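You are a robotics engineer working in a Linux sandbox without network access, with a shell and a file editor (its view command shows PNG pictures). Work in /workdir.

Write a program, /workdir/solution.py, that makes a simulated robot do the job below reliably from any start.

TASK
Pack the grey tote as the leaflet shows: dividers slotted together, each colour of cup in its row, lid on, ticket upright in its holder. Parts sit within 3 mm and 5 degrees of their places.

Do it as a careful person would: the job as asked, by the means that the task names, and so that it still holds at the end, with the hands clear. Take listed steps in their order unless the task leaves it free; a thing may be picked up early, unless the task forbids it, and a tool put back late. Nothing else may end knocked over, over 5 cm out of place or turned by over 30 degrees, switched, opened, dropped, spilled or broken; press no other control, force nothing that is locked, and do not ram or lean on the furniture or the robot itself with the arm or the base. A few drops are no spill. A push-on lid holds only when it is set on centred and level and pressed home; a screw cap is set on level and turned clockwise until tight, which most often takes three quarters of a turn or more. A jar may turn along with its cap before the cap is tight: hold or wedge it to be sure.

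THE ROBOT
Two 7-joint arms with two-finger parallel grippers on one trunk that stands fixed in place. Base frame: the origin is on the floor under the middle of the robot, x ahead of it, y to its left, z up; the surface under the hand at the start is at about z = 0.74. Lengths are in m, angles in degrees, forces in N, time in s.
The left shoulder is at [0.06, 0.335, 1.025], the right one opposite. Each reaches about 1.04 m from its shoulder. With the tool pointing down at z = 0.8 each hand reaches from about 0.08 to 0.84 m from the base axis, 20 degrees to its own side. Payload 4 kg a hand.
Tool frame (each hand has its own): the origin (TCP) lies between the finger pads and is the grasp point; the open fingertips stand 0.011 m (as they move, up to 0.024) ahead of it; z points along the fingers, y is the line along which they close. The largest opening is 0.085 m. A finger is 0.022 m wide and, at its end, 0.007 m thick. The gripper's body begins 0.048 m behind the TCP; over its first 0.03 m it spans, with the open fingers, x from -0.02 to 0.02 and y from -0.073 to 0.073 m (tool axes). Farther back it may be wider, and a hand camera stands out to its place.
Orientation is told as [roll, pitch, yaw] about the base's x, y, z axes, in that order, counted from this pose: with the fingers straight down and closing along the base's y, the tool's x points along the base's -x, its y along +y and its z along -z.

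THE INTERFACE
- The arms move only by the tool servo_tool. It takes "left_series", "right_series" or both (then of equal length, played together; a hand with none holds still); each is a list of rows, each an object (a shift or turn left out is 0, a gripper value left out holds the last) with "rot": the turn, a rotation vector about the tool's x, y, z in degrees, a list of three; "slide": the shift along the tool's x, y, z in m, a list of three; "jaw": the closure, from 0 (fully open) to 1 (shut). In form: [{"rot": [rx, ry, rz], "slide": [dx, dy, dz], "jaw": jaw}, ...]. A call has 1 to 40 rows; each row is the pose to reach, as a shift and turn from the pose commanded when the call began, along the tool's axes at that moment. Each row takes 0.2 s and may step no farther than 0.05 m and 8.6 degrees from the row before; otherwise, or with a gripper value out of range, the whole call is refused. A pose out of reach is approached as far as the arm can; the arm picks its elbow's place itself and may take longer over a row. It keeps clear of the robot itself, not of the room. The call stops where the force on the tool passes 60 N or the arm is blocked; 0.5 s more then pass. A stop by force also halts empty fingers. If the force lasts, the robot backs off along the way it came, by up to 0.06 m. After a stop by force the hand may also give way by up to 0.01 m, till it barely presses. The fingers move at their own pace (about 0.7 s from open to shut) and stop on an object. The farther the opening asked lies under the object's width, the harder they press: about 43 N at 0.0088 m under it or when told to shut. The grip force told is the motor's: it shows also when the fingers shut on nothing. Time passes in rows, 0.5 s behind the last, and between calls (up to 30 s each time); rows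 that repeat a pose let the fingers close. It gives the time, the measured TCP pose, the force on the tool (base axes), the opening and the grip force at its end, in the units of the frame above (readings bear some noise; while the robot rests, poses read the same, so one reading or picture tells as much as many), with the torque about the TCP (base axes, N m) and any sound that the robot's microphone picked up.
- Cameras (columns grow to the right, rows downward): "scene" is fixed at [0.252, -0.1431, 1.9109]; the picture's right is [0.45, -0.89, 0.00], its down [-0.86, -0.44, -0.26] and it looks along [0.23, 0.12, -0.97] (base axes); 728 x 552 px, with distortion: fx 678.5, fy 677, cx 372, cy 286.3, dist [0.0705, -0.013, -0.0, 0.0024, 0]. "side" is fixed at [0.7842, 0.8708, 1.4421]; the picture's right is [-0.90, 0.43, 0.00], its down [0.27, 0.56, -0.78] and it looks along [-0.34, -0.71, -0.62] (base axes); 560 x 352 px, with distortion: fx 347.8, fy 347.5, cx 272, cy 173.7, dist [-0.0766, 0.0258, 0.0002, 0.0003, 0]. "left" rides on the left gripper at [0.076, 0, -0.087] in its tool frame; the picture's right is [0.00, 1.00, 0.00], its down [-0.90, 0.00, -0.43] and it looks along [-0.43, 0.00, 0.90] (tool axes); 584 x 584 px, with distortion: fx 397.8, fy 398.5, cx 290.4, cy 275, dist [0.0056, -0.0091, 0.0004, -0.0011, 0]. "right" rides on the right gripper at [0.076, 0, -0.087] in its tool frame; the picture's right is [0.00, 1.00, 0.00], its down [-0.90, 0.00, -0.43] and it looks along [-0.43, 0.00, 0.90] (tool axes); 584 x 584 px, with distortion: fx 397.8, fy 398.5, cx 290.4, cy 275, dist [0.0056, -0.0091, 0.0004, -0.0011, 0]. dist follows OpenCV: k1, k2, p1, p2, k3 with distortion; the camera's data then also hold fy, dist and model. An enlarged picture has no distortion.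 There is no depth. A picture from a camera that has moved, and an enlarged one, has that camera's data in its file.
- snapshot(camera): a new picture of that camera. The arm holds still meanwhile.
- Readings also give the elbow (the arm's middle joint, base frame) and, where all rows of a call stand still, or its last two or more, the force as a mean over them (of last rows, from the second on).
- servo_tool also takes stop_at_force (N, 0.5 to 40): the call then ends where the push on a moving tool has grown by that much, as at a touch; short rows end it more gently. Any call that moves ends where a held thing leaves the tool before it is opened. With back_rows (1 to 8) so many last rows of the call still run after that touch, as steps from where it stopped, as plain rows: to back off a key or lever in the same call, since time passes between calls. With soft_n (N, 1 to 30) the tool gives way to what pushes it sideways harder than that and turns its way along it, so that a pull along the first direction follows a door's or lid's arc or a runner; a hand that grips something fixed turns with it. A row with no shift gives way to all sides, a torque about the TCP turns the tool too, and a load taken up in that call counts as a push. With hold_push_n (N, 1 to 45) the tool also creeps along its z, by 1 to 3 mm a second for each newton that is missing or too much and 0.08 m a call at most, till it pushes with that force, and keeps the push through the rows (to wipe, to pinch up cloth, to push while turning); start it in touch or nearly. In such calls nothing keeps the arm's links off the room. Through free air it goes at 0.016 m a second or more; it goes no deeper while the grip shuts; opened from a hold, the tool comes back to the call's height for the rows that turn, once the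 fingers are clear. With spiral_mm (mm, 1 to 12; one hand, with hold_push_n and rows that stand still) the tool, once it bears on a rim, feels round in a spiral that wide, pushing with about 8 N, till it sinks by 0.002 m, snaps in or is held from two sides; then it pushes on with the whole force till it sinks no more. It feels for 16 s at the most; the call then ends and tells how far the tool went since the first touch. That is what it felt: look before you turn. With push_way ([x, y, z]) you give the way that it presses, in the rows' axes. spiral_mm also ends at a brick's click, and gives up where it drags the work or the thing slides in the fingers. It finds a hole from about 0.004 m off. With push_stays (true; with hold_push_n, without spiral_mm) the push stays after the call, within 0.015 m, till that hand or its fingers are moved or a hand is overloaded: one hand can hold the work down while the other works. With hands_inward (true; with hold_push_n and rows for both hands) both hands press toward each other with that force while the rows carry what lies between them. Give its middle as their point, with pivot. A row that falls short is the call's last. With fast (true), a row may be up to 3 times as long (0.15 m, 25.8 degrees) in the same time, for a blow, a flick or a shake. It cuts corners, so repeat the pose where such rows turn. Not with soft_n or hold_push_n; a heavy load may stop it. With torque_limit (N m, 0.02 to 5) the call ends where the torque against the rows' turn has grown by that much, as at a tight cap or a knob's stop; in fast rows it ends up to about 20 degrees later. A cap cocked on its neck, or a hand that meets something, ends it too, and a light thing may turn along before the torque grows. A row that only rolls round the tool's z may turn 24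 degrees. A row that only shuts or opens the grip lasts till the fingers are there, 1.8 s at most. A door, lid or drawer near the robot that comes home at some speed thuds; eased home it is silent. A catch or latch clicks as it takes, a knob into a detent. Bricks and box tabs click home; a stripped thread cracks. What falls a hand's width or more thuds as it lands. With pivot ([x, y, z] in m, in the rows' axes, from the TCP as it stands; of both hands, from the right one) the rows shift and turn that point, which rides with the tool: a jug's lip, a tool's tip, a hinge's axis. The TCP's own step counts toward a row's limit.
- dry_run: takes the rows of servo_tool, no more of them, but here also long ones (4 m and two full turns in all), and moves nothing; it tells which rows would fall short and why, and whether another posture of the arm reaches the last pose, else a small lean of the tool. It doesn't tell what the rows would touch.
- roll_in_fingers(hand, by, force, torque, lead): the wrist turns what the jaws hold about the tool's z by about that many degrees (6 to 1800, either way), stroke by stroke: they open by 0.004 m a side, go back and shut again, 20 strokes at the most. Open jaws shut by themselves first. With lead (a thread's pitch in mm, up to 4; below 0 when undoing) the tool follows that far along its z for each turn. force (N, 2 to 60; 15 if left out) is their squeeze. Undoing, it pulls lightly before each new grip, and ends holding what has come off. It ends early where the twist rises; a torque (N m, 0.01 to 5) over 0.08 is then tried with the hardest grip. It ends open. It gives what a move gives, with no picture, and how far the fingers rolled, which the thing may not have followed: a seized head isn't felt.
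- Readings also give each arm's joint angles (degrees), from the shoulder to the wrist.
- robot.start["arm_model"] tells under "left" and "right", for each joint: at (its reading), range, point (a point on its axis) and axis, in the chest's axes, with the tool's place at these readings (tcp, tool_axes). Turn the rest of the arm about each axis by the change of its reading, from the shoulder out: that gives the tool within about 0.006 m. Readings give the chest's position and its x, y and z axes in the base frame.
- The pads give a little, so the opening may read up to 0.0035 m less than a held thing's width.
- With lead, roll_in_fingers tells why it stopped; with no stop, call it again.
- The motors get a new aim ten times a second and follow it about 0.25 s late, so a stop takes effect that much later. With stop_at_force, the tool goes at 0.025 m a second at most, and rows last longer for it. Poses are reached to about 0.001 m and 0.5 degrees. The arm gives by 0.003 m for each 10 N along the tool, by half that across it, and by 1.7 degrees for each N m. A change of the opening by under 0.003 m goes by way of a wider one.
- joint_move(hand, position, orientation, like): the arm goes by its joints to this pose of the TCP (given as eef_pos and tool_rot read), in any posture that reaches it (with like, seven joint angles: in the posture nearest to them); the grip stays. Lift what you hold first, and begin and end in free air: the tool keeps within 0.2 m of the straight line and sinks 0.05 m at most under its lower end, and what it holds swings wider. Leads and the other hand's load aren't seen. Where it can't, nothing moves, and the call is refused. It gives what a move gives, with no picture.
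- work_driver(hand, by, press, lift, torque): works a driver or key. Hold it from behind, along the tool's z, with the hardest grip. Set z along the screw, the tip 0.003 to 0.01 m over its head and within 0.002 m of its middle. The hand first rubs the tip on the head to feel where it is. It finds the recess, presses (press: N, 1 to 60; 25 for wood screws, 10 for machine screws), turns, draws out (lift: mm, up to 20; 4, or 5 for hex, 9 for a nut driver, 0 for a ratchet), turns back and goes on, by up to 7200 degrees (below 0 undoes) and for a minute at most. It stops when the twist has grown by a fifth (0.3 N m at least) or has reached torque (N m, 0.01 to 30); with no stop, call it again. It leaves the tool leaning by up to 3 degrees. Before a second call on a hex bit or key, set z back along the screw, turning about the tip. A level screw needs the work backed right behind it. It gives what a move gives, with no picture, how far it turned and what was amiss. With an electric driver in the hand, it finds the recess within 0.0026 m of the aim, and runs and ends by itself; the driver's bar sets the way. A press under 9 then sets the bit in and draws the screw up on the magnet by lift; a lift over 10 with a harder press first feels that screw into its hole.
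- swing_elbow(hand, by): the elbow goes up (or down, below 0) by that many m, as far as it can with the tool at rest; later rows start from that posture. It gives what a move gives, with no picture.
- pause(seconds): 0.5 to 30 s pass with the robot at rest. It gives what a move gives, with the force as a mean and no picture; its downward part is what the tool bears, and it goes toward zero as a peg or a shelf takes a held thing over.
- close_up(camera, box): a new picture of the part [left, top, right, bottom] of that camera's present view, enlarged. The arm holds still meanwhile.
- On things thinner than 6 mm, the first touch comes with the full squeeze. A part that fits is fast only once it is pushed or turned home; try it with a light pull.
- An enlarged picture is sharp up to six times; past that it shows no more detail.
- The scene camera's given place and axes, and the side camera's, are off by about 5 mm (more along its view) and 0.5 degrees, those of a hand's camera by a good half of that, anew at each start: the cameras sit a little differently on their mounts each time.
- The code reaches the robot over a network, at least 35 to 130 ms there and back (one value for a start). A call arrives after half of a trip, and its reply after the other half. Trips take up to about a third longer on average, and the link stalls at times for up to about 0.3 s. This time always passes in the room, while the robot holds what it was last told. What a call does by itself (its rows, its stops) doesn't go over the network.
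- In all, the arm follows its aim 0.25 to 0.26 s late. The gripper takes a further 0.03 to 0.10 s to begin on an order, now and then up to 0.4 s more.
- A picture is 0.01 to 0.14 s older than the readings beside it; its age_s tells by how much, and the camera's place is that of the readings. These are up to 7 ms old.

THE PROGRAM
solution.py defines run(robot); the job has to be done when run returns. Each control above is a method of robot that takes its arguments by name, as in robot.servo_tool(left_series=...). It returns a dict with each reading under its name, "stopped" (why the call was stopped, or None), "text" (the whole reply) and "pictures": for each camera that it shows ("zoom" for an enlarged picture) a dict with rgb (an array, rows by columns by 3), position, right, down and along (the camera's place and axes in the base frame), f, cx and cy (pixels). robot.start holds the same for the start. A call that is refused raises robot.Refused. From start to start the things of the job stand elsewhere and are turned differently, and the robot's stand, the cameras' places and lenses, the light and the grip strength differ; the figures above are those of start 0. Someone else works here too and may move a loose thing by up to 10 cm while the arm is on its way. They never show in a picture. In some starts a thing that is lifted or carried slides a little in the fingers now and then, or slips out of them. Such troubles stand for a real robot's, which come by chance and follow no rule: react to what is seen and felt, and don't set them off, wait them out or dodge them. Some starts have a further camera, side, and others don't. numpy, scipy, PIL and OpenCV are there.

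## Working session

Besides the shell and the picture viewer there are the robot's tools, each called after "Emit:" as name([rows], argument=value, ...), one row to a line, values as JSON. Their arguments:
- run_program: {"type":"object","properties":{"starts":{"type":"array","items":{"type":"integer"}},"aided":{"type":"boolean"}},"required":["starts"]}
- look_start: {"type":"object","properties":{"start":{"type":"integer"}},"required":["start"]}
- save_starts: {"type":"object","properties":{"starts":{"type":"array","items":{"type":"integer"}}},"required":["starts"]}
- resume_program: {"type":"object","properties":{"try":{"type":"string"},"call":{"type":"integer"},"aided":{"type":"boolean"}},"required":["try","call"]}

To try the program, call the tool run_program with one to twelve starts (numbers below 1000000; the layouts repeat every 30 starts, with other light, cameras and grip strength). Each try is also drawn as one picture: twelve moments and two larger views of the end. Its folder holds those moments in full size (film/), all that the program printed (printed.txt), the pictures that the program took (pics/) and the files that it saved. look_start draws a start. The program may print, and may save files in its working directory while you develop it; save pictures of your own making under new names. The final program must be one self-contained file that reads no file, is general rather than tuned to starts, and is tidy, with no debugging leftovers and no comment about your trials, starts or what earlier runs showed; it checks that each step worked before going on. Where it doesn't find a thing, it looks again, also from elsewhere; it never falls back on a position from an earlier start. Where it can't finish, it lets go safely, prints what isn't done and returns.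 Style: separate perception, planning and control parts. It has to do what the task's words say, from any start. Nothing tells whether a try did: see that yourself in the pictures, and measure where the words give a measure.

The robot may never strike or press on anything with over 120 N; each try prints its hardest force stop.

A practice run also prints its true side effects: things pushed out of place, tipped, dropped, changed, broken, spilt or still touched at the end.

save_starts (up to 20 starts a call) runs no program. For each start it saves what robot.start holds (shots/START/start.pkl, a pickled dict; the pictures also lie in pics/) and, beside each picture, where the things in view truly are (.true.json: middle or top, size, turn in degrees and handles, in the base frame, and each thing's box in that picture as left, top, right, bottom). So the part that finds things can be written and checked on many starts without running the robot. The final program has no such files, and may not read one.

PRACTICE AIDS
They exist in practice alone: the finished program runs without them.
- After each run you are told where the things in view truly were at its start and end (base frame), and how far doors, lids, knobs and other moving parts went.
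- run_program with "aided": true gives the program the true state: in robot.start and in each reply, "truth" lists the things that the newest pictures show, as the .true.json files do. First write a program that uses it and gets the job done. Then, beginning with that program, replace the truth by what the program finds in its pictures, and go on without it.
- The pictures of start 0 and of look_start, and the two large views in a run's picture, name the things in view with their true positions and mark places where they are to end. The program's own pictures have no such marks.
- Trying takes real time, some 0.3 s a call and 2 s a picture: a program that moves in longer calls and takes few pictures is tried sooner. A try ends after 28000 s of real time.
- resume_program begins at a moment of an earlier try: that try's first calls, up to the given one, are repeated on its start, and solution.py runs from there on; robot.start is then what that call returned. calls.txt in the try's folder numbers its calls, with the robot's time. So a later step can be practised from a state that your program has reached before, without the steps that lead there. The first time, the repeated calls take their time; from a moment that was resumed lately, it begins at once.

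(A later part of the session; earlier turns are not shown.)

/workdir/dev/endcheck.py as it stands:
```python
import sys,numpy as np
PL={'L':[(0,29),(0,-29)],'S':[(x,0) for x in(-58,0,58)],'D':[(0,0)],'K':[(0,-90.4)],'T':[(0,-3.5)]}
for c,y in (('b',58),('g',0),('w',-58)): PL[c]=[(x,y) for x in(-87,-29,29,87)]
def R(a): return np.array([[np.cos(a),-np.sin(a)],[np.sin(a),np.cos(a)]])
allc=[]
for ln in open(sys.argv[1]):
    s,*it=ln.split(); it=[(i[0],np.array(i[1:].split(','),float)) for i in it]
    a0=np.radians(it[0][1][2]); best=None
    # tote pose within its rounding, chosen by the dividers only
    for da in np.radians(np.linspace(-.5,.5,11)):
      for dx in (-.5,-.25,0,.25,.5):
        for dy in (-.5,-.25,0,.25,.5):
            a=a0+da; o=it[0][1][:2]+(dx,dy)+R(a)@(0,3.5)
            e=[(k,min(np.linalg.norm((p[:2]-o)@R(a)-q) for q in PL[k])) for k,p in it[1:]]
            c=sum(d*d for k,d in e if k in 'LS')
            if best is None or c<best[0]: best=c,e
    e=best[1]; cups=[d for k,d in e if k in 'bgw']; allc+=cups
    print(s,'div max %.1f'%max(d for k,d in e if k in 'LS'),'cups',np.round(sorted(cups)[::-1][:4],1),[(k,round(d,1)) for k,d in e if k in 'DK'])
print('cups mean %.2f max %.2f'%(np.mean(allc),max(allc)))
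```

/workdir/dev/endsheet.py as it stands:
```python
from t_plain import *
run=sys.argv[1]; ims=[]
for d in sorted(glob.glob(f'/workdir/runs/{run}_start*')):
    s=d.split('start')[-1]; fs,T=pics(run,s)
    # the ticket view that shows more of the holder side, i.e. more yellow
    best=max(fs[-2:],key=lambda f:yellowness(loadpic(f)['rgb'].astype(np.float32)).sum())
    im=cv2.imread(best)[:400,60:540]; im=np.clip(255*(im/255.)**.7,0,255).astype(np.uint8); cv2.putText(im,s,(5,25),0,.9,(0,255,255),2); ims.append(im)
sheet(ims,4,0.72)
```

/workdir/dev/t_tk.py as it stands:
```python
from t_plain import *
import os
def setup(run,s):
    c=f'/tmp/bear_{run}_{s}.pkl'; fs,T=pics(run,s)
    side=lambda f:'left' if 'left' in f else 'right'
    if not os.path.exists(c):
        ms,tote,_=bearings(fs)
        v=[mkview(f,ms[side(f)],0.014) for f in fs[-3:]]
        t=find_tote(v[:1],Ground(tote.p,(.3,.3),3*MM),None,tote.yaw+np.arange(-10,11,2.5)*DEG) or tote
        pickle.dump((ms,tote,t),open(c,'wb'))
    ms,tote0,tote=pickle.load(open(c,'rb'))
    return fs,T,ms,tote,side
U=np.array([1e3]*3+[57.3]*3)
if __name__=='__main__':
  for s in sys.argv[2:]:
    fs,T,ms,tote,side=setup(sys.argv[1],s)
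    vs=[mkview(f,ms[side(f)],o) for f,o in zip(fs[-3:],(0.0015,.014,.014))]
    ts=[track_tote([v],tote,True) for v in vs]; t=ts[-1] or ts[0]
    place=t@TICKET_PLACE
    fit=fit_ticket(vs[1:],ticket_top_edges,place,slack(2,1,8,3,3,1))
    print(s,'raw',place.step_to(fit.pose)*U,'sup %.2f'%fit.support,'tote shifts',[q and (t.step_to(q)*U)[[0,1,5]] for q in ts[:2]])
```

View /workdir/v/a.png

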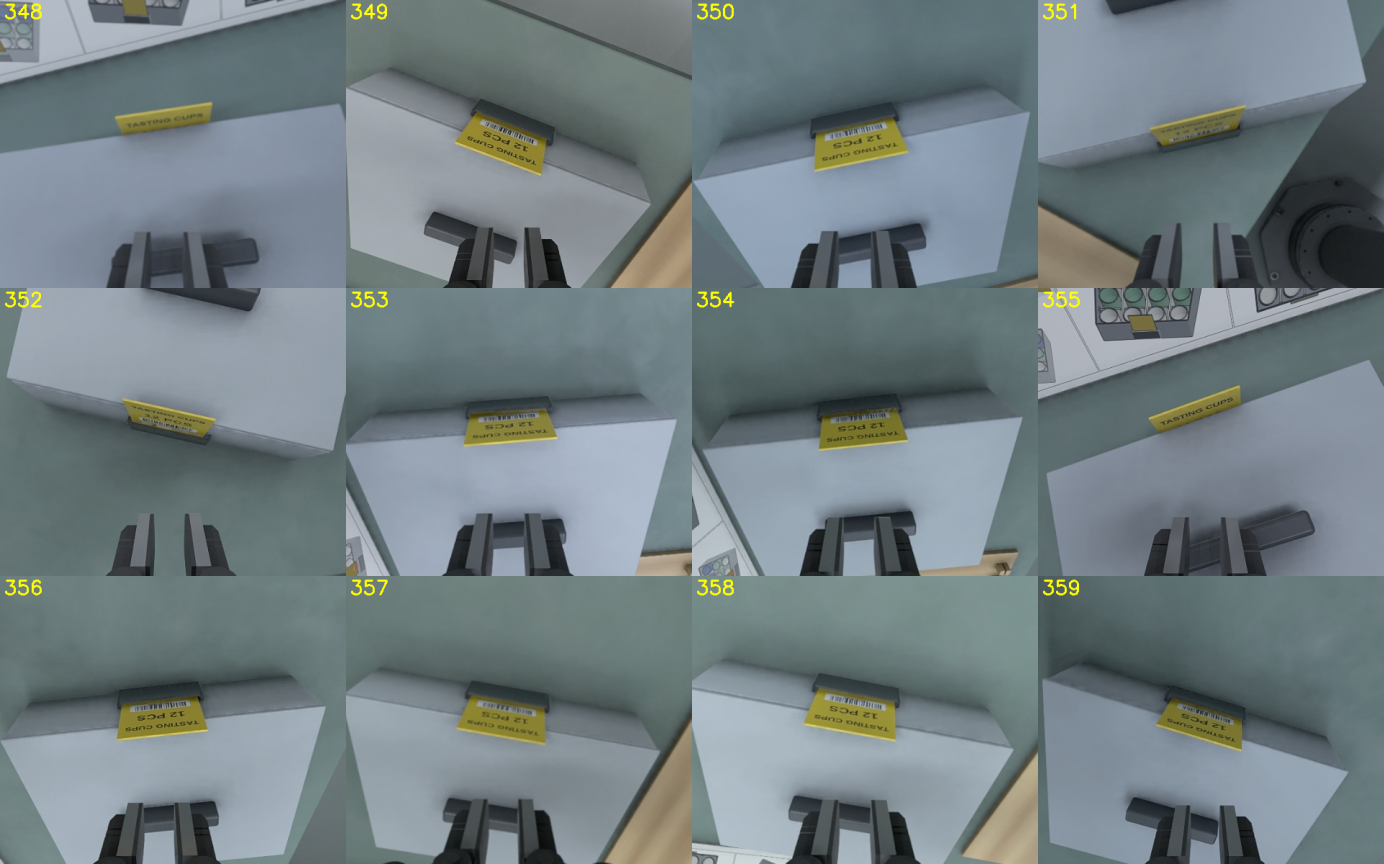

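Emit:
run_program(starts=[360,361,362,363,364,365,366,367,368,369,370,371])

```text
start 360: the program ran to its end; ended at 951 s after 565 calls; force stops 0; side effects: none; picture: runs/043_start360/film.png
truly, at the start (base frame, m): grey tote middle [0.485, 0.059, 0.769], turned 96.0 degrees; long divider middle [0.467, 0.365, 0.766], turned -90.0 degrees; long divider middle [0.493, 0.365, 0.766], turned -90.0 degrees; short divider middle [0.388, 0.403, 0.766], turned -90.0 degrees; short divider middle [0.414, 0.403, 0.766], turned -90.0 degrees; short divider middle [0.44, 0.365, 0.766], turned -90.0 degrees; white tasting cup middle [0.552, -0.121, 0.763], turned -129.0 degrees; white tasting cup middle [0.507, -0.217, 0.771], turned 5.0 degrees; white tasting cup middle [0.575, -0.385, 0.771], turned 126.0 degrees; white tasting cup middle [0.856, -0.349, 0.763], turned 29.0 degrees; green tasting cup middle [0.369, -0.372, 0.763], turned -11.0 degrees; green tasting cup middle [0.404, -0.179, 0.771], turned -128.0 degrees; green tasting cup middle [0.697, -0.125, 0.763], turned -164.0 degrees; green tasting cup middle [0.499, -0.386, 0.771], turned 173.0 degrees; blue tasting cup middle [0.577, -0.218, 0.771], turned 44.0 degrees; blue tasting cup middle [0.66, -0.495, 0.763], turned -99.0 degrees
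truly, at the end (base frame, m): grey tote middle [0.489, 0.057, 0.769], turned 96.0 degrees; long divider middle [0.458, 0.053, 0.762], turned 96.0 degrees; long divider middle [0.515, 0.059, 0.762], turned 96.0 degrees; short divider middle [0.486, 0.056, 0.762], turned -174.0 degrees; short divider middle [0.492, -0.001, 0.762], turned -174.0 degrees; short divider middle [0.48, 0.114, 0.762], turned -174.0 degrees; white tasting cup middle [0.542, 0.091, 0.767], turned 125.0 degrees; white tasting cup middle [0.554, -0.024, 0.767], turned 79.0 degrees; white tasting cup middle [0.536, 0.15, 0.767], turned 81.0 degrees; green tasting cup middle [0.483, 0.085, 0.767], turned -4.0 degrees; green tasting cup middle [0.477, 0.144, 0.767], turned -169.0 degrees; green tasting cup middle [0.495, -0.031, 0.767], turned -179.0 degrees; blue tasting cup middle [0.424, 0.08, 0.767], turned 4.0 degrees; blue tasting cup middle [0.431, 0.022, 0.767], turned 115.0 degrees; blue tasting cup middle [0.418, 0.137, 0.767], turned 126.0 degrees; tote lid middle [0.486, 0.056, 0.807], turned -84.0 degrees
The tote is packed.

start 361: the program ran to its end; ended at 1241 s after 757 calls; force stops 0; side effects: none; picture: runs/043_start361/film.png
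truly, at the start (base frame, m): grey tote middle [0.587, -0.019, 0.769], turned 25.0 degrees; long divider middle [0.523, 0.353, 0.766], turned -89.0 degrees; long divider middle [0.549, 0.353, 0.766], turned -89.0 degrees; short divider middle [0.443, 0.389, 0.766], turned -89.0 degrees; short divider middle [0.469, 0.39, 0.766], turned -89.0 degrees; short divider middle [0.496, 0.352, 0.766], turned -89.0 degrees; white tasting cup middle [0.52, -0.528, 0.761], turned 15.0 degrees; white tasting cup middle [0.443, -0.539, 0.763], turned -74.0 degrees; white tasting cup middle [0.663, -0.24, 0.771], turned -73.0 degrees; white tasting cup middle [0.727, -0.528, 0.761], turned 12.0 degrees; green tasting cup middle [0.572, -0.238, 0.771], turned -16.0 degrees; green tasting cup middle [0.685, -0.416, 0.771], turned -32.0 degrees; green tasting cup middle [0.641, -0.497, 0.763], turned 144.0 degrees; green tasting cup middle [0.492, -0.176, 0.761], turned 1.0 degrees; blue tasting cup middle [0.556, -0.356, 0.771], turned -14.0 degrees; blue tasting cup middle [0.824, -0.336, 0.761], turned 104.0 degrees
truly, at the end (base frame, m): grey tote middle [0.587, -0.013, 0.769], turned 25.0 degrees; long divider middle [0.575, 0.016, 0.762], turned -155.0 degrees; long divider middle [0.598, -0.037, 0.762], turned -155.0 degrees; short divider middle [0.587, -0.011, 0.762], turned 115.0 degrees; short divider middle [0.534, -0.035, 0.762], turned 115.0 degrees; short divider middle [0.639, 0.013, 0.762], turned 114.0 degrees; white tasting cup middle [0.636, -0.053, 0.767], turned 76.0 degrees; white tasting cup middle [0.584, -0.075, 0.767], turned 17.0 degrees; white tasting cup middle [0.531, -0.099, 0.767], turned 20.0 degrees; white tasting cup middle [0.689, -0.027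, 0.767], turned -36.0 degrees; green tasting cup middle [0.505, -0.046, 0.767], turned 56.0 degrees; green tasting cup middle [0.612, 0.001, 0.767], turned 15.0 degrees; green tasting cup middle [0.559, -0.022, 0.767], turned -170.0 degrees; blue tasting cup middle [0.588, 0.055, 0.767], turned -40.0 degrees; blue tasting cup middle [0.535, 0.031, 0.767], turned -148.0 degrees; tote lid middle [0.587, -0.01, 0.807], turned 25.0 degrees
The tote is packed.

start 362: the program ran to its end; ended at 1123 s after 683 calls; force stops 0; side effects: none; picture: runs/043_start362/film.png
truly, at the start (base frame, m): grey tote middle [0.605, 0.057, 0.769], turned -102.0 degrees; long divider middle [0.52, 0.371, 0.766], turned -90.0 degrees; long divider middle [0.547, 0.371, 0.766], turned -90.0 degrees; short divider middle [0.44, 0.408, 0.766], turned -90.0 degrees; short divider middle [0.467, 0.408, 0.766], turned -90.0 degrees; short divider middle [0.494, 0.371, 0.766], turned -90.0 degrees; white tasting cup middle [0.705, -0.411, 0.771], turned -27.0 degrees; white tasting cup middle [0.534, -0.125, 0.761], turned 4.0 degrees; white tasting cup middle [0.446, 0.001, 0.763], turned -168.0 degrees; white tasting cup middle [0.541, -0.492, 0.763], turned -169.0 degrees; green tasting cup middle [0.636, -0.144, 0.763], turned 29.0 degrees; green tasting cup middle [0.625, -0.269, 0.771], turned 31.0 degrees; green tasting cup middle [0.559, -0.382, 0.771], turned 142.0 degrees; green tasting cup middle [0.459, -0.196, 0.771], turned -149.0 degrees; blue tasting cup middle [0.48, -0.421, 0.771], turned 2.0 degrees; blue tasting cup middle [0.707, -0.126, 0.763], turned 4.0 degrees
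truly, at the end (base frame, m): grey tote middle [0.612, 0.058, 0.769], turned -102.0 degrees; long divider middle [0.644, 0.051, 0.762], turned 78.0 degrees; long divider middle [0.587, 0.063, 0.762], turned 78.0 degrees; short divider middle [0.616, 0.057, 0.762], turned 168.0 degrees; short divider middle [0.628, 0.113, 0.762], turned 168.0 degrees; short divider middle [0.603, 0.0, 0.762], turned 168.0 degrees; white tasting cup middle [0.54, -0.017, 0.767], turned 10.0 degrees; white tasting cup middle [0.577, 0.154, 0.767], turned 134.0 degrees; white tasting cup middle [0.564, 0.098, 0.767], turned 41.0 degrees; green tasting cup middle [0.635, 0.143, 0.767], turned 22.0 degrees; green tasting cup middle [0.61, 0.028, 0.767], turned 86.0 degrees; green tasting cup middle [0.622, 0.085, 0.767], turned -72.0 degrees; green tasting cup middle [0.598, -0.029, 0.767], turned -26.0 degrees; blue tasting cup middle [0.667, 0.016, 0.767], turned -100.0 degrees; blue tasting cup middle [0.692, 0.131, 0.767], turned 94.0 degrees; blue tasting cup middle [0.679, 0.072, 0.767], turned -119.0 degrees
The tote is packed.

start 363: the program ran to its end; ended at 1038 s after 579 calls; force stops 0; side effects: none; picture: runs/043_start363/film.png
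truly, at the start (base frame, m): grey tote middle [0.566, -0.041, 0.769], turned -17.0 degrees; long divider middle [0.602, 0.313, 0.766], turned -94.0 degrees; long divider middle [0.629, 0.312, 0.766], turned -94.0 degrees; short divider middle [0.525, 0.356, 0.766], turned -94.0 degrees; short divider middle [0.552, 0.354, 0.766], turned -94.0 degrees; short divider middle [0.576, 0.315, 0.766], turned -94.0 degrees; white tasting cup middle [0.421, -0.266, 0.763], turned -87.0 degrees; white tasting cup middle [0.495, -0.42, 0.771], turned 161.0 degrees; white tasting cup middle [0.514, -0.588, 0.761], turned 11.0 degrees; white tasting cup middle [0.619, -0.573, 0.763], turned -66.0 degrees; green tasting cup middle [0.654, -0.341, 0.771], turned 152.0 degrees; green tasting cup middle [0.733, -0.592, 0.763], turned -172.0 degrees; green tasting cup middle [0.754, -0.482, 0.771], turned 60.0 degrees; green tasting cup middle [0.886, -0.372, 0.763], turned 68.0 degrees; blue tasting cup middle [0.636, -0.442, 0.771], turned 64.0 degrees; blue tasting cup middle [0.511, -0.242, 0.763], turned 103.0 degrees
truly, at the end (base frame, m): grey tote middle [0.567, -0.047, 0.769], turned -17.0 degrees; long divider middle [0.559, -0.072, 0.762], turned 163.0 degrees; long divider middle [0.576, -0.017, 0.762], turned -17.0 degrees; short divider middle [0.568, -0.044, 0.762], turned 73.0 degrees; short divider middle [0.512, -0.028, 0.762], turned 73.0 degrees; short divider middle [0.623, -0.061, 0.762], turned 73.0 degrees; white tasting cup middle [0.579, -0.108, 0.767], turned -12.0 degrees; white tasting cup middle [0.523, -0.092, 0.767], turned -58.0 degrees; white tasting cup middle [0.634, -0.124, 0.767], turned -174.0 degrees; white tasting cup middle [0.468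, -0.075, 0.767], turned 6.0 degrees; green tasting cup middle [0.484, -0.019, 0.767], turned -157.0 degrees; green tasting cup middle [0.595, -0.052, 0.767], turned -52.0 degrees; green tasting cup middle [0.54, -0.035, 0.767], turned 179.0 degrees; green tasting cup middle [0.651, -0.069, 0.767], turned 139.0 degrees; blue tasting cup middle [0.501, 0.037, 0.767], turned -113.0 degrees; blue tasting cup middle [0.612, 0.003, 0.767], turned 132.0 degrees
The tote is packed.

start 364: the program ran to its end; ended at 1300 s after 772 calls; force stops 0; side effects: none; picture: runs/043_start364/film.png
truly, at the start (base frame, m): grey tote middle [0.689, -0.012, 0.769], turned -95.0 degrees; long divider middle [0.58, 0.321, 0.766], turned -93.0 degrees; long divider middle [0.606, 0.32, 0.766], turned -93.0 degrees; short divider middle [0.503, 0.363, 0.766], turned -93.0 degrees; short divider middle [0.529, 0.361, 0.766], turned -93.0 degrees; short divider middle [0.554, 0.323, 0.766], turned -93.0 degrees; white tasting cup middle [0.454, -0.368, 0.761], turned -93.0 degrees; white tasting cup middle [0.929, -0.3, 0.763], turned -69.0 degrees; white tasting cup middle [0.615, -0.244, 0.771], turned 57.0 degrees; white tasting cup middle [0.907, -0.52, 0.763], turned -120.0 degrees; green tasting cup middle [0.51, -0.019, 0.763], turned 91.0 degrees; green tasting cup middle [0.669, -0.347, 0.771], turned 149.0 degrees; green tasting cup middle [0.756, -0.436, 0.771], turned -19.0 degrees; green tasting cup middle [0.771, -0.195, 0.763], turned -35.0 degrees; blue tasting cup middle [0.474, -0.463, 0.763], turned 50.0 degrees; blue tasting cup middle [0.529, -0.152, 0.763], turned -95.0 degrees
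truly, at the end (base frame, m): grey tote middle [0.693, -0.014, 0.769], turned -94.0 degrees; long divider middle [0.725, -0.017, 0.762], turned 86.0 degrees; long divider middle [0.667, -0.013, 0.762], turned 86.0 degrees; short divider middle [0.696, -0.015, 0.762], turned 176.0 degrees; short divider middle [0.7, 0.043, 0.762], turned 176.0 degrees; short divider middle [0.692, -0.072, 0.762], turned 176.0 degrees; white tasting cup middle [0.631, -0.097, 0.767], turned 139.0 degrees; white tasting cup middle [0.635, -0.04, 0.767], turned 126.0 degrees; white tasting cup middle [0.644, 0.077, 0.767], turned -173.0 degrees; white tasting cup middle [0.639, 0.018, 0.767], turned -11.0 degrees; green tasting cup middle [0.702, 0.073, 0.767], turned -70.0 degrees; green tasting cup middle [0.694, -0.043, 0.767], turned -58.0 degrees; green tasting cup middle [0.698, 0.014, 0.767], turned 67.0 degrees; green tasting cup middle [0.688, -0.102, 0.767], turned -82.0 degrees; blue tasting cup middle [0.747, -0.106, 0.767], turned 138.0 degrees; blue tasting cup middle [0.761, 0.068, 0.767], turned -35.0 degrees
a short divider: the short divider slipped in the fingers
a short divider: the short divider slipped in the fingers
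a white cup: the white cup is not in the fingers
a white cup: the white cup is no longer where it was
the lid: the lid slipped in the fingers
The tote is packed.

start 365: the program ran to its end; ended at 985 s after 574 calls; force stops 0; side effects: none; picture: runs/043_start365/film.png
truly, at the start (base frame, m): grey tote middle [0.6, 0.063, 0.769], turned -168.0 degrees; long divider middle [0.584, 0.352, 0.766], turned -90.0 degrees; long divider middle [0.611, 0.352, 0.766], turned -90.0 degrees; short divider middle [0.505, 0.39, 0.766], turned -90.0 degrees; short divider middle [0.531, 0.39, 0.766], turned -90.0 degrees; short divider middle [0.558, 0.352, 0.766], turned -90.0 degrees; white tasting cup middle [0.52, -0.481, 0.763], turned -111.0 degrees; white tasting cup middle [0.656, -0.487, 0.763], turned 173.0 degrees; white tasting cup middle [0.509, -0.215, 0.771], turned 91.0 degrees; white tasting cup middle [0.793, -0.476, 0.763], turned -53.0 degrees; green tasting cup middle [0.455, -0.301, 0.761], turned -92.0 degrees; green tasting cup middle [0.789, -0.327, 0.771], turned -71.0 degrees; green tasting cup middle [0.563, -0.379, 0.771], turned -169.0 degrees; green tasting cup middle [0.785, -0.134, 0.763], turned -23.0 degrees; blue tasting cup middle [0.55, -0.114, 0.763], turned 145.0 degrees; blue tasting cup middle [0.788, 0.039, 0.763], turned 74.0 degrees
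truly, at the end (base frame, m): grey tote middle [0.599, 0.063, 0.769], turned -168.0 degrees; long divider middle [0.606, 0.031, 0.762], turned -168.0 degrees; long divider middle [0.594, 0.088, 0.762], turned -168.0 degrees; short divider middle [0.6, 0.06, 0.762], turned 102.0 degrees; short divider middle [0.657, 0.072, 0.762], turned 102.0 degrees; short divider middle [0.543, 0.047, 0.762], turned 102.0 degrees; white tasting cup middle [0.616, 0.123, 0.767], turned 55.0 degrees; white tasting cup middle [0.674, 0.135, 0.767], turned -63.0 degrees; white tasting cup middle [0.558, 0.112, 0.767], turned 100.0 degrees; green tasting cup middle [0.514, 0.04, 0.767], turned -94.0 degrees; green tasting cup middle [0.687, 0.079, 0.767], turned -17.0 degrees; green tasting cup middle [0.628, 0.065, 0.767], turned -66.0 degrees; green tasting cup middle [0.57, 0.053, 0.767], turned 13.0 degrees; blue tasting cup middle [0.699, 0.022, 0.767], turned -161.0 degrees; blue tasting cup middle [0.526, -0.016, 0.767], turned -32.0 degrees; blue tasting cup middle [0.641, 0.008, 0.767], turned 69.0 degrees
a blue cup: the blue cup is no longer where it was
The tote is packed.

start 366: the program ran to its end; ended at 1128 s after 706 calls; force stops 0; side effects: none; picture: runs/043_start366/film.png
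truly, at the start (base frame, m): grey tote middle [0.687, -0.044, 0.769], turned 79.0 degrees; long divider middle [0.568, 0.266, 0.766], turned -91.0 degrees; long divider middle [0.595, 0.266, 0.766], turned -91.0 degrees; short divider middle [0.49, 0.306, 0.766], turned -91.0 degrees; short divider middle [0.516, 0.305, 0.766], turned -91.0 degrees; short divider middle [0.542, 0.267, 0.766], turned -91.0 degrees; white tasting cup middle [0.688, -0.294, 0.771], turned 31.0 degrees; white tasting cup middle [0.847, -0.589, 0.763], turned 77.0 degrees; white tasting cup middle [0.945, -0.405, 0.763], turned 86.0 degrees; white tasting cup middle [0.554, -0.39, 0.771], turned 160.0 degrees; green tasting cup middle [0.523, -0.113, 0.763], turned -54.0 degrees; green tasting cup middle [0.698, -0.589, 0.763], turned -62.0 degrees; green tasting cup middle [0.566, -0.475, 0.771], turned -142.0 degrees; green tasting cup middle [0.87, -0.441, 0.763], turned -99.0 degrees; blue tasting cup middle [0.507, -0.221, 0.763], turned 65.0 degrees; blue tasting cup middle [0.47, -0.494, 0.763], turned -85.0 degrees
truly, at the end (base frame, m): grey tote middle [0.688, -0.045, 0.769], turned 79.0 degrees; long divider middle [0.657, -0.039, 0.762], turned -101.0 degrees; long divider middle [0.714, -0.049, 0.762], turned -101.0 degrees; short divider middle [0.696, 0.013, 0.762], turned -11.0 degrees; white tasting cup middle [0.736, -0.083, 0.767], turned 85.0 degrees; white tasting cup middle [0.759, 0.032, 0.767], turned -178.0 degrees; white tasting cup middle [0.748, -0.027, 0.767], turned -150.0 degrees; white tasting cup middle [0.726, -0.141, 0.767], turned 171.0 degrees; green tasting cup middle [0.679, -0.072, 0.767], turned -86.0 degrees; green tasting cup middle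 [0.69, -0.015, 0.767], turned -5.0 degrees; green tasting cup middle [0.668, -0.129, 0.767], turned -110.0 degrees; green tasting cup middle [0.702, 0.042, 0.767], turned 115.0 degrees; blue tasting cup middle [0.612, -0.118, 0.767], turned 123.0 degrees; blue tasting cup middle [0.623, -0.062, 0.767], turned -29.0 degrees; blue tasting cup middle [0.645, 0.054, 0.767], turned 9.0 degrees; blue tasting cup middle [0.633, -0.003, 0.767], turned -89.0 degrees
a white cup: the fingers missed the white cup
a white cup: the white cup is no longer where it was
The tote is packed.

start 367: the program ran to its end; ended at 1157 s after 703 calls; force stops 0; side effects: none; picture: runs/043_start367/film.png
truly, at the start (base frame, m): grey tote middle [0.52, 0.07, 0.769], turned -90.0 degrees; long divider middle [0.423, 0.412, 0.766], turned -87.0 degrees; long divider middle [0.45, 0.413, 0.766], turned -87.0 degrees; short divider middle [0.342, 0.446, 0.766], turned -87.0 degrees; short divider middle [0.368, 0.447, 0.766], turned -87.0 degrees; short divider middle [0.397, 0.411, 0.766], turned -87.0 degrees; white tasting cup middle [0.368, -0.027, 0.763], turned 5.0 degrees; white tasting cup middle [0.497, -0.337, 0.771], turned 44.0 degrees; white tasting cup middle [0.595, -0.17, 0.771], turned 38.0 degrees; white tasting cup middle [0.679, -0.398, 0.763], turned 11.0 degrees; green tasting cup middle [0.477, -0.1, 0.763], turned -161.0 degrees; green tasting cup middle [0.653, -0.01, 0.763], turned 179.0 degrees; green tasting cup middle [0.587, -0.289, 0.771], turned 60.0 degrees; green tasting cup middle [0.771, -0.187, 0.763], turned -119.0 degrees; blue tasting cup middle [0.307, -0.229, 0.761], turned 84.0 degrees; blue tasting cup middle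 [0.501, -0.43, 0.763], turned 112.0 degrees
truly, at the end (base frame, m): grey tote middle [0.513, 0.07, 0.769], turned -90.0 degrees; long divider middle [0.545, 0.069, 0.762], turned 90.0 degrees; long divider middle [0.487, 0.069, 0.762], turned -90.0 degrees; short divider middle [0.516, 0.07, 0.762], turned -180.0 degrees; short divider middle [0.516, 0.128, 0.762], turned 180.0 degrees; short divider middle [0.516, 0.011, 0.762], turned 180.0 degrees; white tasting cup middle [0.457, -0.017, 0.767], turned 117.0 degrees; white tasting cup middle [0.458, 0.098, 0.767], turned 111.0 degrees; white tasting cup middle [0.456, 0.042, 0.767], turned 80.0 degrees; white tasting cup middle [0.456, 0.157, 0.767], turned -144.0 degrees; green tasting cup middle [0.515, 0.097, 0.767], turned -162.0 degrees; green tasting cup middle [0.516, 0.041, 0.767], turned -69.0 degrees; green tasting cup middle [0.515, 0.158, 0.767], turned -144.0 degrees; green tasting cup middle [0.515, -0.017, 0.767], turned 89.0 degrees; blue tasting cup middle [0.573, 0.04, 0.767], turned 80.0 degrees; blue tasting cup middle [0.575, 0.158, 0.767], turned -13.0 degrees
a long divider: the long divider slipped in the fingers
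a blue cup: the blue cup is no longer where it was
The tote is packed.

start 368: the program ran to its end; ended at 915 s after 544 calls; force stops 0; side effects: none; picture: runs/043_start368/film.png
truly, at the start (base frame, m): grey tote middle [0.531, 0.003, 0.769], turned -146.0 degrees; long divider middle [0.424, 0.315, 0.766], turned -87.0 degrees; long divider middle [0.451, 0.317, 0.766], turned -87.0 degrees; short divider middle [0.343, 0.348, 0.766], turned -87.0 degrees; short divider middle [0.369, 0.35, 0.766], turned -87.0 degrees; short divider middle [0.398, 0.314, 0.766], turned -87.0 degrees; white tasting cup middle [0.554, -0.185, 0.771], turned 146.0 degrees; white tasting cup middle [0.75, -0.288, 0.763], turned 88.0 degrees; white tasting cup middle [0.34, -0.003, 0.763], turned 96.0 degrees; white tasting cup middle [0.502, -0.358, 0.771], turned -86.0 degrees; green tasting cup middle [0.35, -0.218, 0.771], turned 24.0 degrees; green tasting cup middle [0.568, -0.317, 0.771], turned 16.0 degrees; green tasting cup middle [0.746, -0.379, 0.763], turned 110.0 degrees; green tasting cup middle [0.466, -0.228, 0.771], turned -99.0 degrees; blue tasting cup middle [0.359, -0.397, 0.771], turned -57.0 degrees; blue tasting cup middle [0.306, -0.298, 0.761], turned 74.0 degrees
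truly, at the end (base frame, m): grey tote middle [0.535, 0.003, 0.769], turned -147.0 degrees; long divider middle [0.553, -0.025, 0.762], turned 33.0 degrees; long divider middle [0.521, 0.024, 0.762], turned 33.0 degrees; short divider middle [0.537, 0.0, 0.762], turned 123.0 degrees; short divider middle [0.586, 0.031, 0.762], turned 123.0 degrees; short divider middle [0.489, -0.032, 0.762], turned -57.0 degrees; white tasting cup middle [0.578, 0.097, 0.767], turned -89.0 degrees; white tasting cup middle [0.432, 0.0, 0.767], turned 168.0 degrees; white tasting cup middle [0.48, 0.032, 0.767], turned 62.0 degrees; white tasting cup middle [0.528, 0.064, 0.767], turned -56.0 degrees; green tasting cup middle [0.465, -0.048, 0.767], turned 34.0 degrees; green tasting cup middle [0.561, 0.015, 0.767], turned 48.0 degrees; green tasting cup middle [0.61, 0.047, 0.767], turned -148.0 degrees; green tasting cup middle [0.512, -0.016, 0.767], turned 2.0 degrees; blue tasting cup middle [0.544, -0.065, 0.767], turned 43.0 degrees; blue tasting cup middle [0.495, -0.097, 0.767], turned 26.0 degrees
The tote is packed.

start 369: the program ran to its end; ended at 1003 s after 597 calls; force stops 0; side effects: none; picture: runs/043_start369/film.png
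truly, at the start (base frame, m): grey tote middle [0.631, 0.148, 0.769], turned 170.0 degrees; long divider middle [0.531, 0.463, 0.766], turned -93.0 degrees; long divider middle [0.558, 0.462, 0.766], turned -93.0 degrees; short divider middle [0.454, 0.505, 0.766], turned -93.0 degrees; short divider middle [0.48, 0.504, 0.766], turned -93.0 degrees; short divider middle [0.505, 0.465, 0.766], turned -93.0 degrees; white tasting cup middle [0.719, -0.112, 0.771], turned 74.0 degrees; white tasting cup middle [0.69, -0.379, 0.763], turned -25.0 degrees; white tasting cup middle [0.451, 0.146, 0.763], turned 90.0 degrees; white tasting cup middle [0.9, -0.236, 0.763], turned 76.0 degrees; green tasting cup middle [0.584, -0.006, 0.761], turned -1.0 degrees; green tasting cup middle [0.628, -0.112, 0.771], turned -2.0 degrees; green tasting cup middle [0.708, -0.278, 0.771], turned 105.0 degrees; green tasting cup middle [0.824, -0.177, 0.763], turned 12.0 degrees; blue tasting cup middle [0.472, -0.315, 0.771], turned 152.0 degrees; blue tasting cup middle [0.436, 0.03, 0.763], turned 66.0 degrees
truly, at the end (base frame, m): grey tote middle [0.627, 0.145, 0.769], turned 169.0 degrees; long divider middle [0.621, 0.113, 0.762], turned 169.0 degrees; long divider middle [0.632, 0.17, 0.762], turned 169.0 degrees; short divider middle [0.627, 0.141, 0.762], turned 79.0 degrees; short divider middle [0.684, 0.13, 0.762], turned 79.0 degrees; short divider middle [0.57, 0.152, 0.762], turned 79.0 degrees; white tasting cup middle [0.665, 0.193, 0.767], turned 153.0 degrees; white tasting cup middle [0.723, 0.182, 0.767], turned 103.0 degrees; white tasting cup middle [0.552, 0.215, 0.767], turned -121.0 degrees; green tasting cup middle [0.599, 0.146, 0.767], turned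 20.0 degrees; blue tasting cup middle [0.53, 0.101, 0.767], turned -152.0 degrees; blue tasting cup middle [0.701, 0.069, 0.767], turned 123.0 degrees; blue tasting cup middle [0.586, 0.091, 0.767], turned -56.0 degrees; blue tasting cup middle [0.645, 0.079, 0.767], turned -72.0 degrees; tote lid middle [0.628, 0.141, 0.807], turned -11.0 degrees; yellow ticket middle [0.645, 0.229, 0.786], turned 170.0 degrees
a green cup: the fingers missed the green cup
a green cup: the green cup is no longer where it was
The tote is packed.

start 370: the program ran to its end; ended at 1014 s after 617 calls; force stops 0; side effects: none; picture: runs/043_start370/film.png
truly, at the start (base frame, m): grey tote middle [0.494, -0.051, 0.769], turned 78.0 degrees; long divider middle [0.469, 0.265, 0.766], turned -86.0 degrees; long divider middle [0.496, 0.267, 0.766], turned -86.0 degrees; short divider middle [0.387, 0.296, 0.766], turned -86.0 degrees; short divider middle [0.414, 0.298, 0.766], turned -86.0 degrees; short divider middle [0.443, 0.263, 0.766], turned -86.0 degrees; white tasting cup middle [0.433, -0.307, 0.771], turned -13.0 degrees; white tasting cup middle [0.778, -0.405, 0.761], turned -89.0 degrees; white tasting cup middle [0.7, -0.326, 0.771], turned 103.0 degrees; white tasting cup middle [0.589, -0.409, 0.771], turned 110.0 degrees; green tasting cup middle [0.686, -0.244, 0.771], turned -131.0 degrees; green tasting cup middle [0.526, -0.291, 0.771], turned 162.0 degrees; green tasting cup middle [0.768, -0.529, 0.763], turned 111.0 degrees; green tasting cup middle [0.653, -0.053, 0.763], turned 173.0 degrees; blue tasting cup middle [0.44, -0.469, 0.771], turned -90.0 degrees; blue tasting cup middle [0.369, -0.329, 0.763], turned 91.0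 degrees
truly, at the end (base frame, m): grey tote middle [0.493, -0.052, 0.769], turned 79.0 degrees; long divider middle [0.462, -0.046, 0.762], turned -101.0 degrees; long divider middle [0.519, -0.057, 0.762], turned -101.0 degrees; short divider middle [0.49, -0.052, 0.762], turned -11.0 degrees; short divider middle [0.479, -0.108, 0.762], turned -11.0 degrees; short divider middle [0.501, 0.005, 0.762], turned -11.0 degrees; white tasting cup middle [0.531, -0.15, 0.767], turned 118.0 degrees; green tasting cup middle [0.496, -0.023, 0.767], turned -74.0 degrees; green tasting cup middle [0.474, -0.138, 0.767], turned -63.0 degrees; blue tasting cup middle [0.427, -0.068, 0.767], turned -97.0 degrees; blue tasting cup middle [0.45, 0.045, 0.767], turned 57.0 degrees; blue tasting cup middle [0.438, -0.01, 0.767], turned 88.0 degrees; tote lid middle [0.49, -0.052, 0.807], turned -101.0 degrees; yellow ticket middle [0.579, -0.069, 0.786], turned -101.0 degrees; cup board middle [0.558, -0.352, 0.744], turned -90.0 degrees
a white cup: the white cup is no longer where it was
The tote is packed.

start 371: the program ran to its end; ended at 1140 s after 716 calls; force stops 0; side effects: none; picture: runs/043_start371/film.png
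truly, at the start (base frame, m): grey tote middle [0.706, -0.049, 0.769], turned -178.0 degrees; long divider middle [0.577, 0.325, 0.766], turned -94.0 degrees; long divider middle [0.604, 0.323, 0.766], turned -94.0 degrees; short divider middle [0.501, 0.368, 0.766], turned -94.0 degrees; short divider middle [0.527, 0.366, 0.766], turned -94.0 degrees; short divider middle [0.551, 0.327, 0.766], turned -94.0 degrees; white tasting cup middle [0.532, -0.144, 0.763], turned -119.0 degrees; white tasting cup middle [0.731, -0.585, 0.763], turned 158.0 degrees; white tasting cup middle [0.711, -0.498, 0.771], turned 179.0 degrees; white tasting cup middle [0.973, -0.426, 0.763], turned -126.0 degrees; green tasting cup middle [0.506, -0.329, 0.771], turned 107.0 degrees; green tasting cup middle [0.64, -0.466, 0.771], turned 55.0 degrees; green tasting cup middle [0.744, -0.229, 0.763], turned -176.0 degrees; green tasting cup middle [0.651, -0.336, 0.771], turned -12.0 degrees; blue tasting cup middle [0.553, -0.584, 0.763], turned -71.0 degrees; blue tasting cup middle [0.878, -0.413, 0.761], turned 95.0 degrees
truly, at the end (base frame, m): grey tote middle [0.696, -0.057, 0.769], turned -178.0 degrees; long divider middle [0.697, -0.089, 0.762], turned -178.0 degrees; long divider middle [0.695, -0.031, 0.762], turned -178.0 degrees; short divider middle [0.696, -0.06, 0.762], turned -88.0 degrees; short divider middle [0.754, -0.058, 0.762], turned -88.0 degrees; short divider middle [0.638, -0.062, 0.762], turned 92.0 degrees; white tasting cup middle [0.666, -0.003, 0.767], turned -3.0 degrees; white tasting cup middle [0.782, 0.002, 0.767], turned -88.0 degrees; white tasting cup middle [0.724, -0.001, 0.767], turned -73.0 degrees; white tasting cup middle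 [0.607, -0.006, 0.767], turned -101.0 degrees; green tasting cup middle [0.608, -0.064, 0.767], turned -160.0 degrees; green tasting cup middle [0.666, -0.062, 0.767], turned 101.0 degrees; green tasting cup middle [0.784, -0.057, 0.767], turned -96.0 degrees; green tasting cup middle [0.725, -0.06, 0.767], turned 60.0 degrees; blue tasting cup middle [0.727, -0.118, 0.767], turned -20.0 degrees; blue tasting cup middle [0.61, -0.121, 0.767], turned -65.0 degrees
a blue cup: the fingers missed the blue cup
a blue cup: the blue cup is no longer where it was
The tote is packed.
```

```bash
cd /workdir; cat > dev/truth043.txt <<'E'
360 T489,57,96 L458,53 L515,59 S486,56 S492,-1 S480,114 w542,91 w554,-24 w536,150 g483,85 g477,144 g495,-31 b424,80 b431,22 b418,137 D486,56
361 T587,-13,25 L575,16 L598,-37 S587,-11 S534,-35 S639,13 w636,-53 w584,-75 w531,-99 w689,-27 g505,-46 g612,1 g559,-22 b588,55 b535,31 D587,-10
362 T612,58,-102 L644,51 L587,63 S616,57 S628,113 S603,0 w540,-17 w577,154 w564,98 g635,143 g610,28 g622,85 g598,-29 b667,16 b692,131 b679,72
363 T567,-47,-17 L559,-72 L576,-17 S568,-44 S512,-28 S623,-61 w579,-108 w523,-92 w634,-124 w468,-75 g484,-19 g595,-52 g540,-35 g651,-69 b501,37 b612,3
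364 T693,-14,-94 L725,-17 L667,-13 S696,-15 S700,43 S692,-72 w631,-97 w635,-40 w644,77 w639,18 g702,73 g694,-43 g698,14 g688,-102 b747,-106 b761,68
365 T599,63,-168 L606,31 L594,88 S600,60 S657,72 S543,47 w616,123 w674,135 w558,112 g514,40 g687,79 g628,65 g570,53 b699,22 b526,-16 b641,8
366 T688,-45,79 L657,-39 L714,-49 S696,13 w736,-83 w759,32 w748,-27 w726,-141 g679,-72 g690,-15 g668,-129 g702,42 b612,-118 b623,-62 b645,54 b633,-3
367 T513,70,-90 L545,69 L487,69 S516,70 S516,128 S516,11 w457,-17 w458,98 w456,42 w456,157 g515,97 g516,41 g515,158 g515,-17 b573,40 b575,158
368 T535,3,-147 L553,-25 L521,24 S537,0 S586,31 S489,-32 w578,97 w432,0 w480,32 w528,64 g465,-48 g561,15 g610,47 g512,-16 b544,-65 b495,-97
369 T627,145,169 L621,113 L632,170 S627,141 S684,130 S570,152 w665,193 w723,182 w552,215 g599,146 b530,101 b701,69 b586,91 b645,79 D628,141 K645,229
370 T493,-52,79 L462,-46 L519,-57 S490,-52 S479,-108 S501,5 w531,-150 g496,-23 g474,-138 b427,-68 b450,45 b438,-10 D490,-52 K579,-69
371 T696,-57,-178 L697,-89 L695,-31 S696,-60 S754,-58 S638,-62 w666,-3 w782,2 w724,-1 w607,-6 g608,-64 g666,-62 g784,-57 g725,-60 b727,-118 b610,-121
E
python3 dev/endcheck.py dev/truth043.txt; cd dev; python3 endsheet.py 043; python3 t_tk.py 043 360 361 362 363 364 365 366 367 368 369 370 371 | cut -c1-60
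```

```text
360 div max 0.8 cups [1.9 1.7 1.3 1.3] [('D', np.float64(0.1))]
361 div max 1.2 cups [2.  1.9 0.8 0.8] [('D', np.float64(1.0))]
362 div max 0.5 cups [2.  1.4 1.3 1.3] []
363 div max 0.6 cups [0.9 0.7 0.6 0.6] []
364 div max 0.6 cups [2.  1.2 1.2 1.2] []
365 div max 0.4 cups [2.3 2.2 1.7 1.7] []
366 div max 0.6 cups [2.1 2.  1.6 1.2] []
367 div max 0.5 cups [2.5 2.1 1.8 1.8] []
368 div max 0.5 cups [1.9 1.5 1.3 1. ] []
369 div max 0.4 cups [1.8 1.3 1.1 1. ] [('D', np.float64(1.2)), ('K', np.float64(1.5))]
370 div max 0.5 cups [2.2 2.  1.1 1.1] [('D', np.float64(0.4)), ('K', np.float64(0.3))]
371 div max 0.2 cups [1.5 1.5 1.4 1.2] []
cups mean 1.06 max 2.50
360 raw [ 0.93  0.05  0.79  1.12 -0.12 -0.04] sup 0.90 tote 
361 raw [-0.35  0.08 -1.03  0.23  0.19 -0.22] sup 0.86 tote 
362 raw [-0.65  0.04 -0.5   0.18 -0.3   0.24] sup 0.92 tote 
363 raw [-0.14  0.18 -0.2  -0.05  0.07  0.03] sup 0.89 tote 
364 raw [ 0.04 -0.26 -0.22  0.55  0.03  0.49] sup 0.95 tote 
365 raw [ 0.01 -0.01 -0.03  1.08  0.12  0.22] sup 0.93 tote 
366 raw [-0.45 -0.11 -0.21 -0.11  0.18  0.08] sup 0.88 tote 
367 raw [-0.34 -0.07 -0.12  0.45  0.01  0.31] sup 0.92 tote 
368 raw [-1.86  0.08 -1.61  0.69  0.09 -0.25] sup 0.87 tote 
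369 raw [ 0.17 -0.17 -0.25  0.44  0.08  0.35] sup 0.73 tote 
370 raw [ 0.53 -0.16  0.28  0.81 -0.07 -0.13] sup 0.90 tote 
371 raw [-0.61 -0.22  0.45  0.26  0.06 -0.04] sup 0.92 tote 
```

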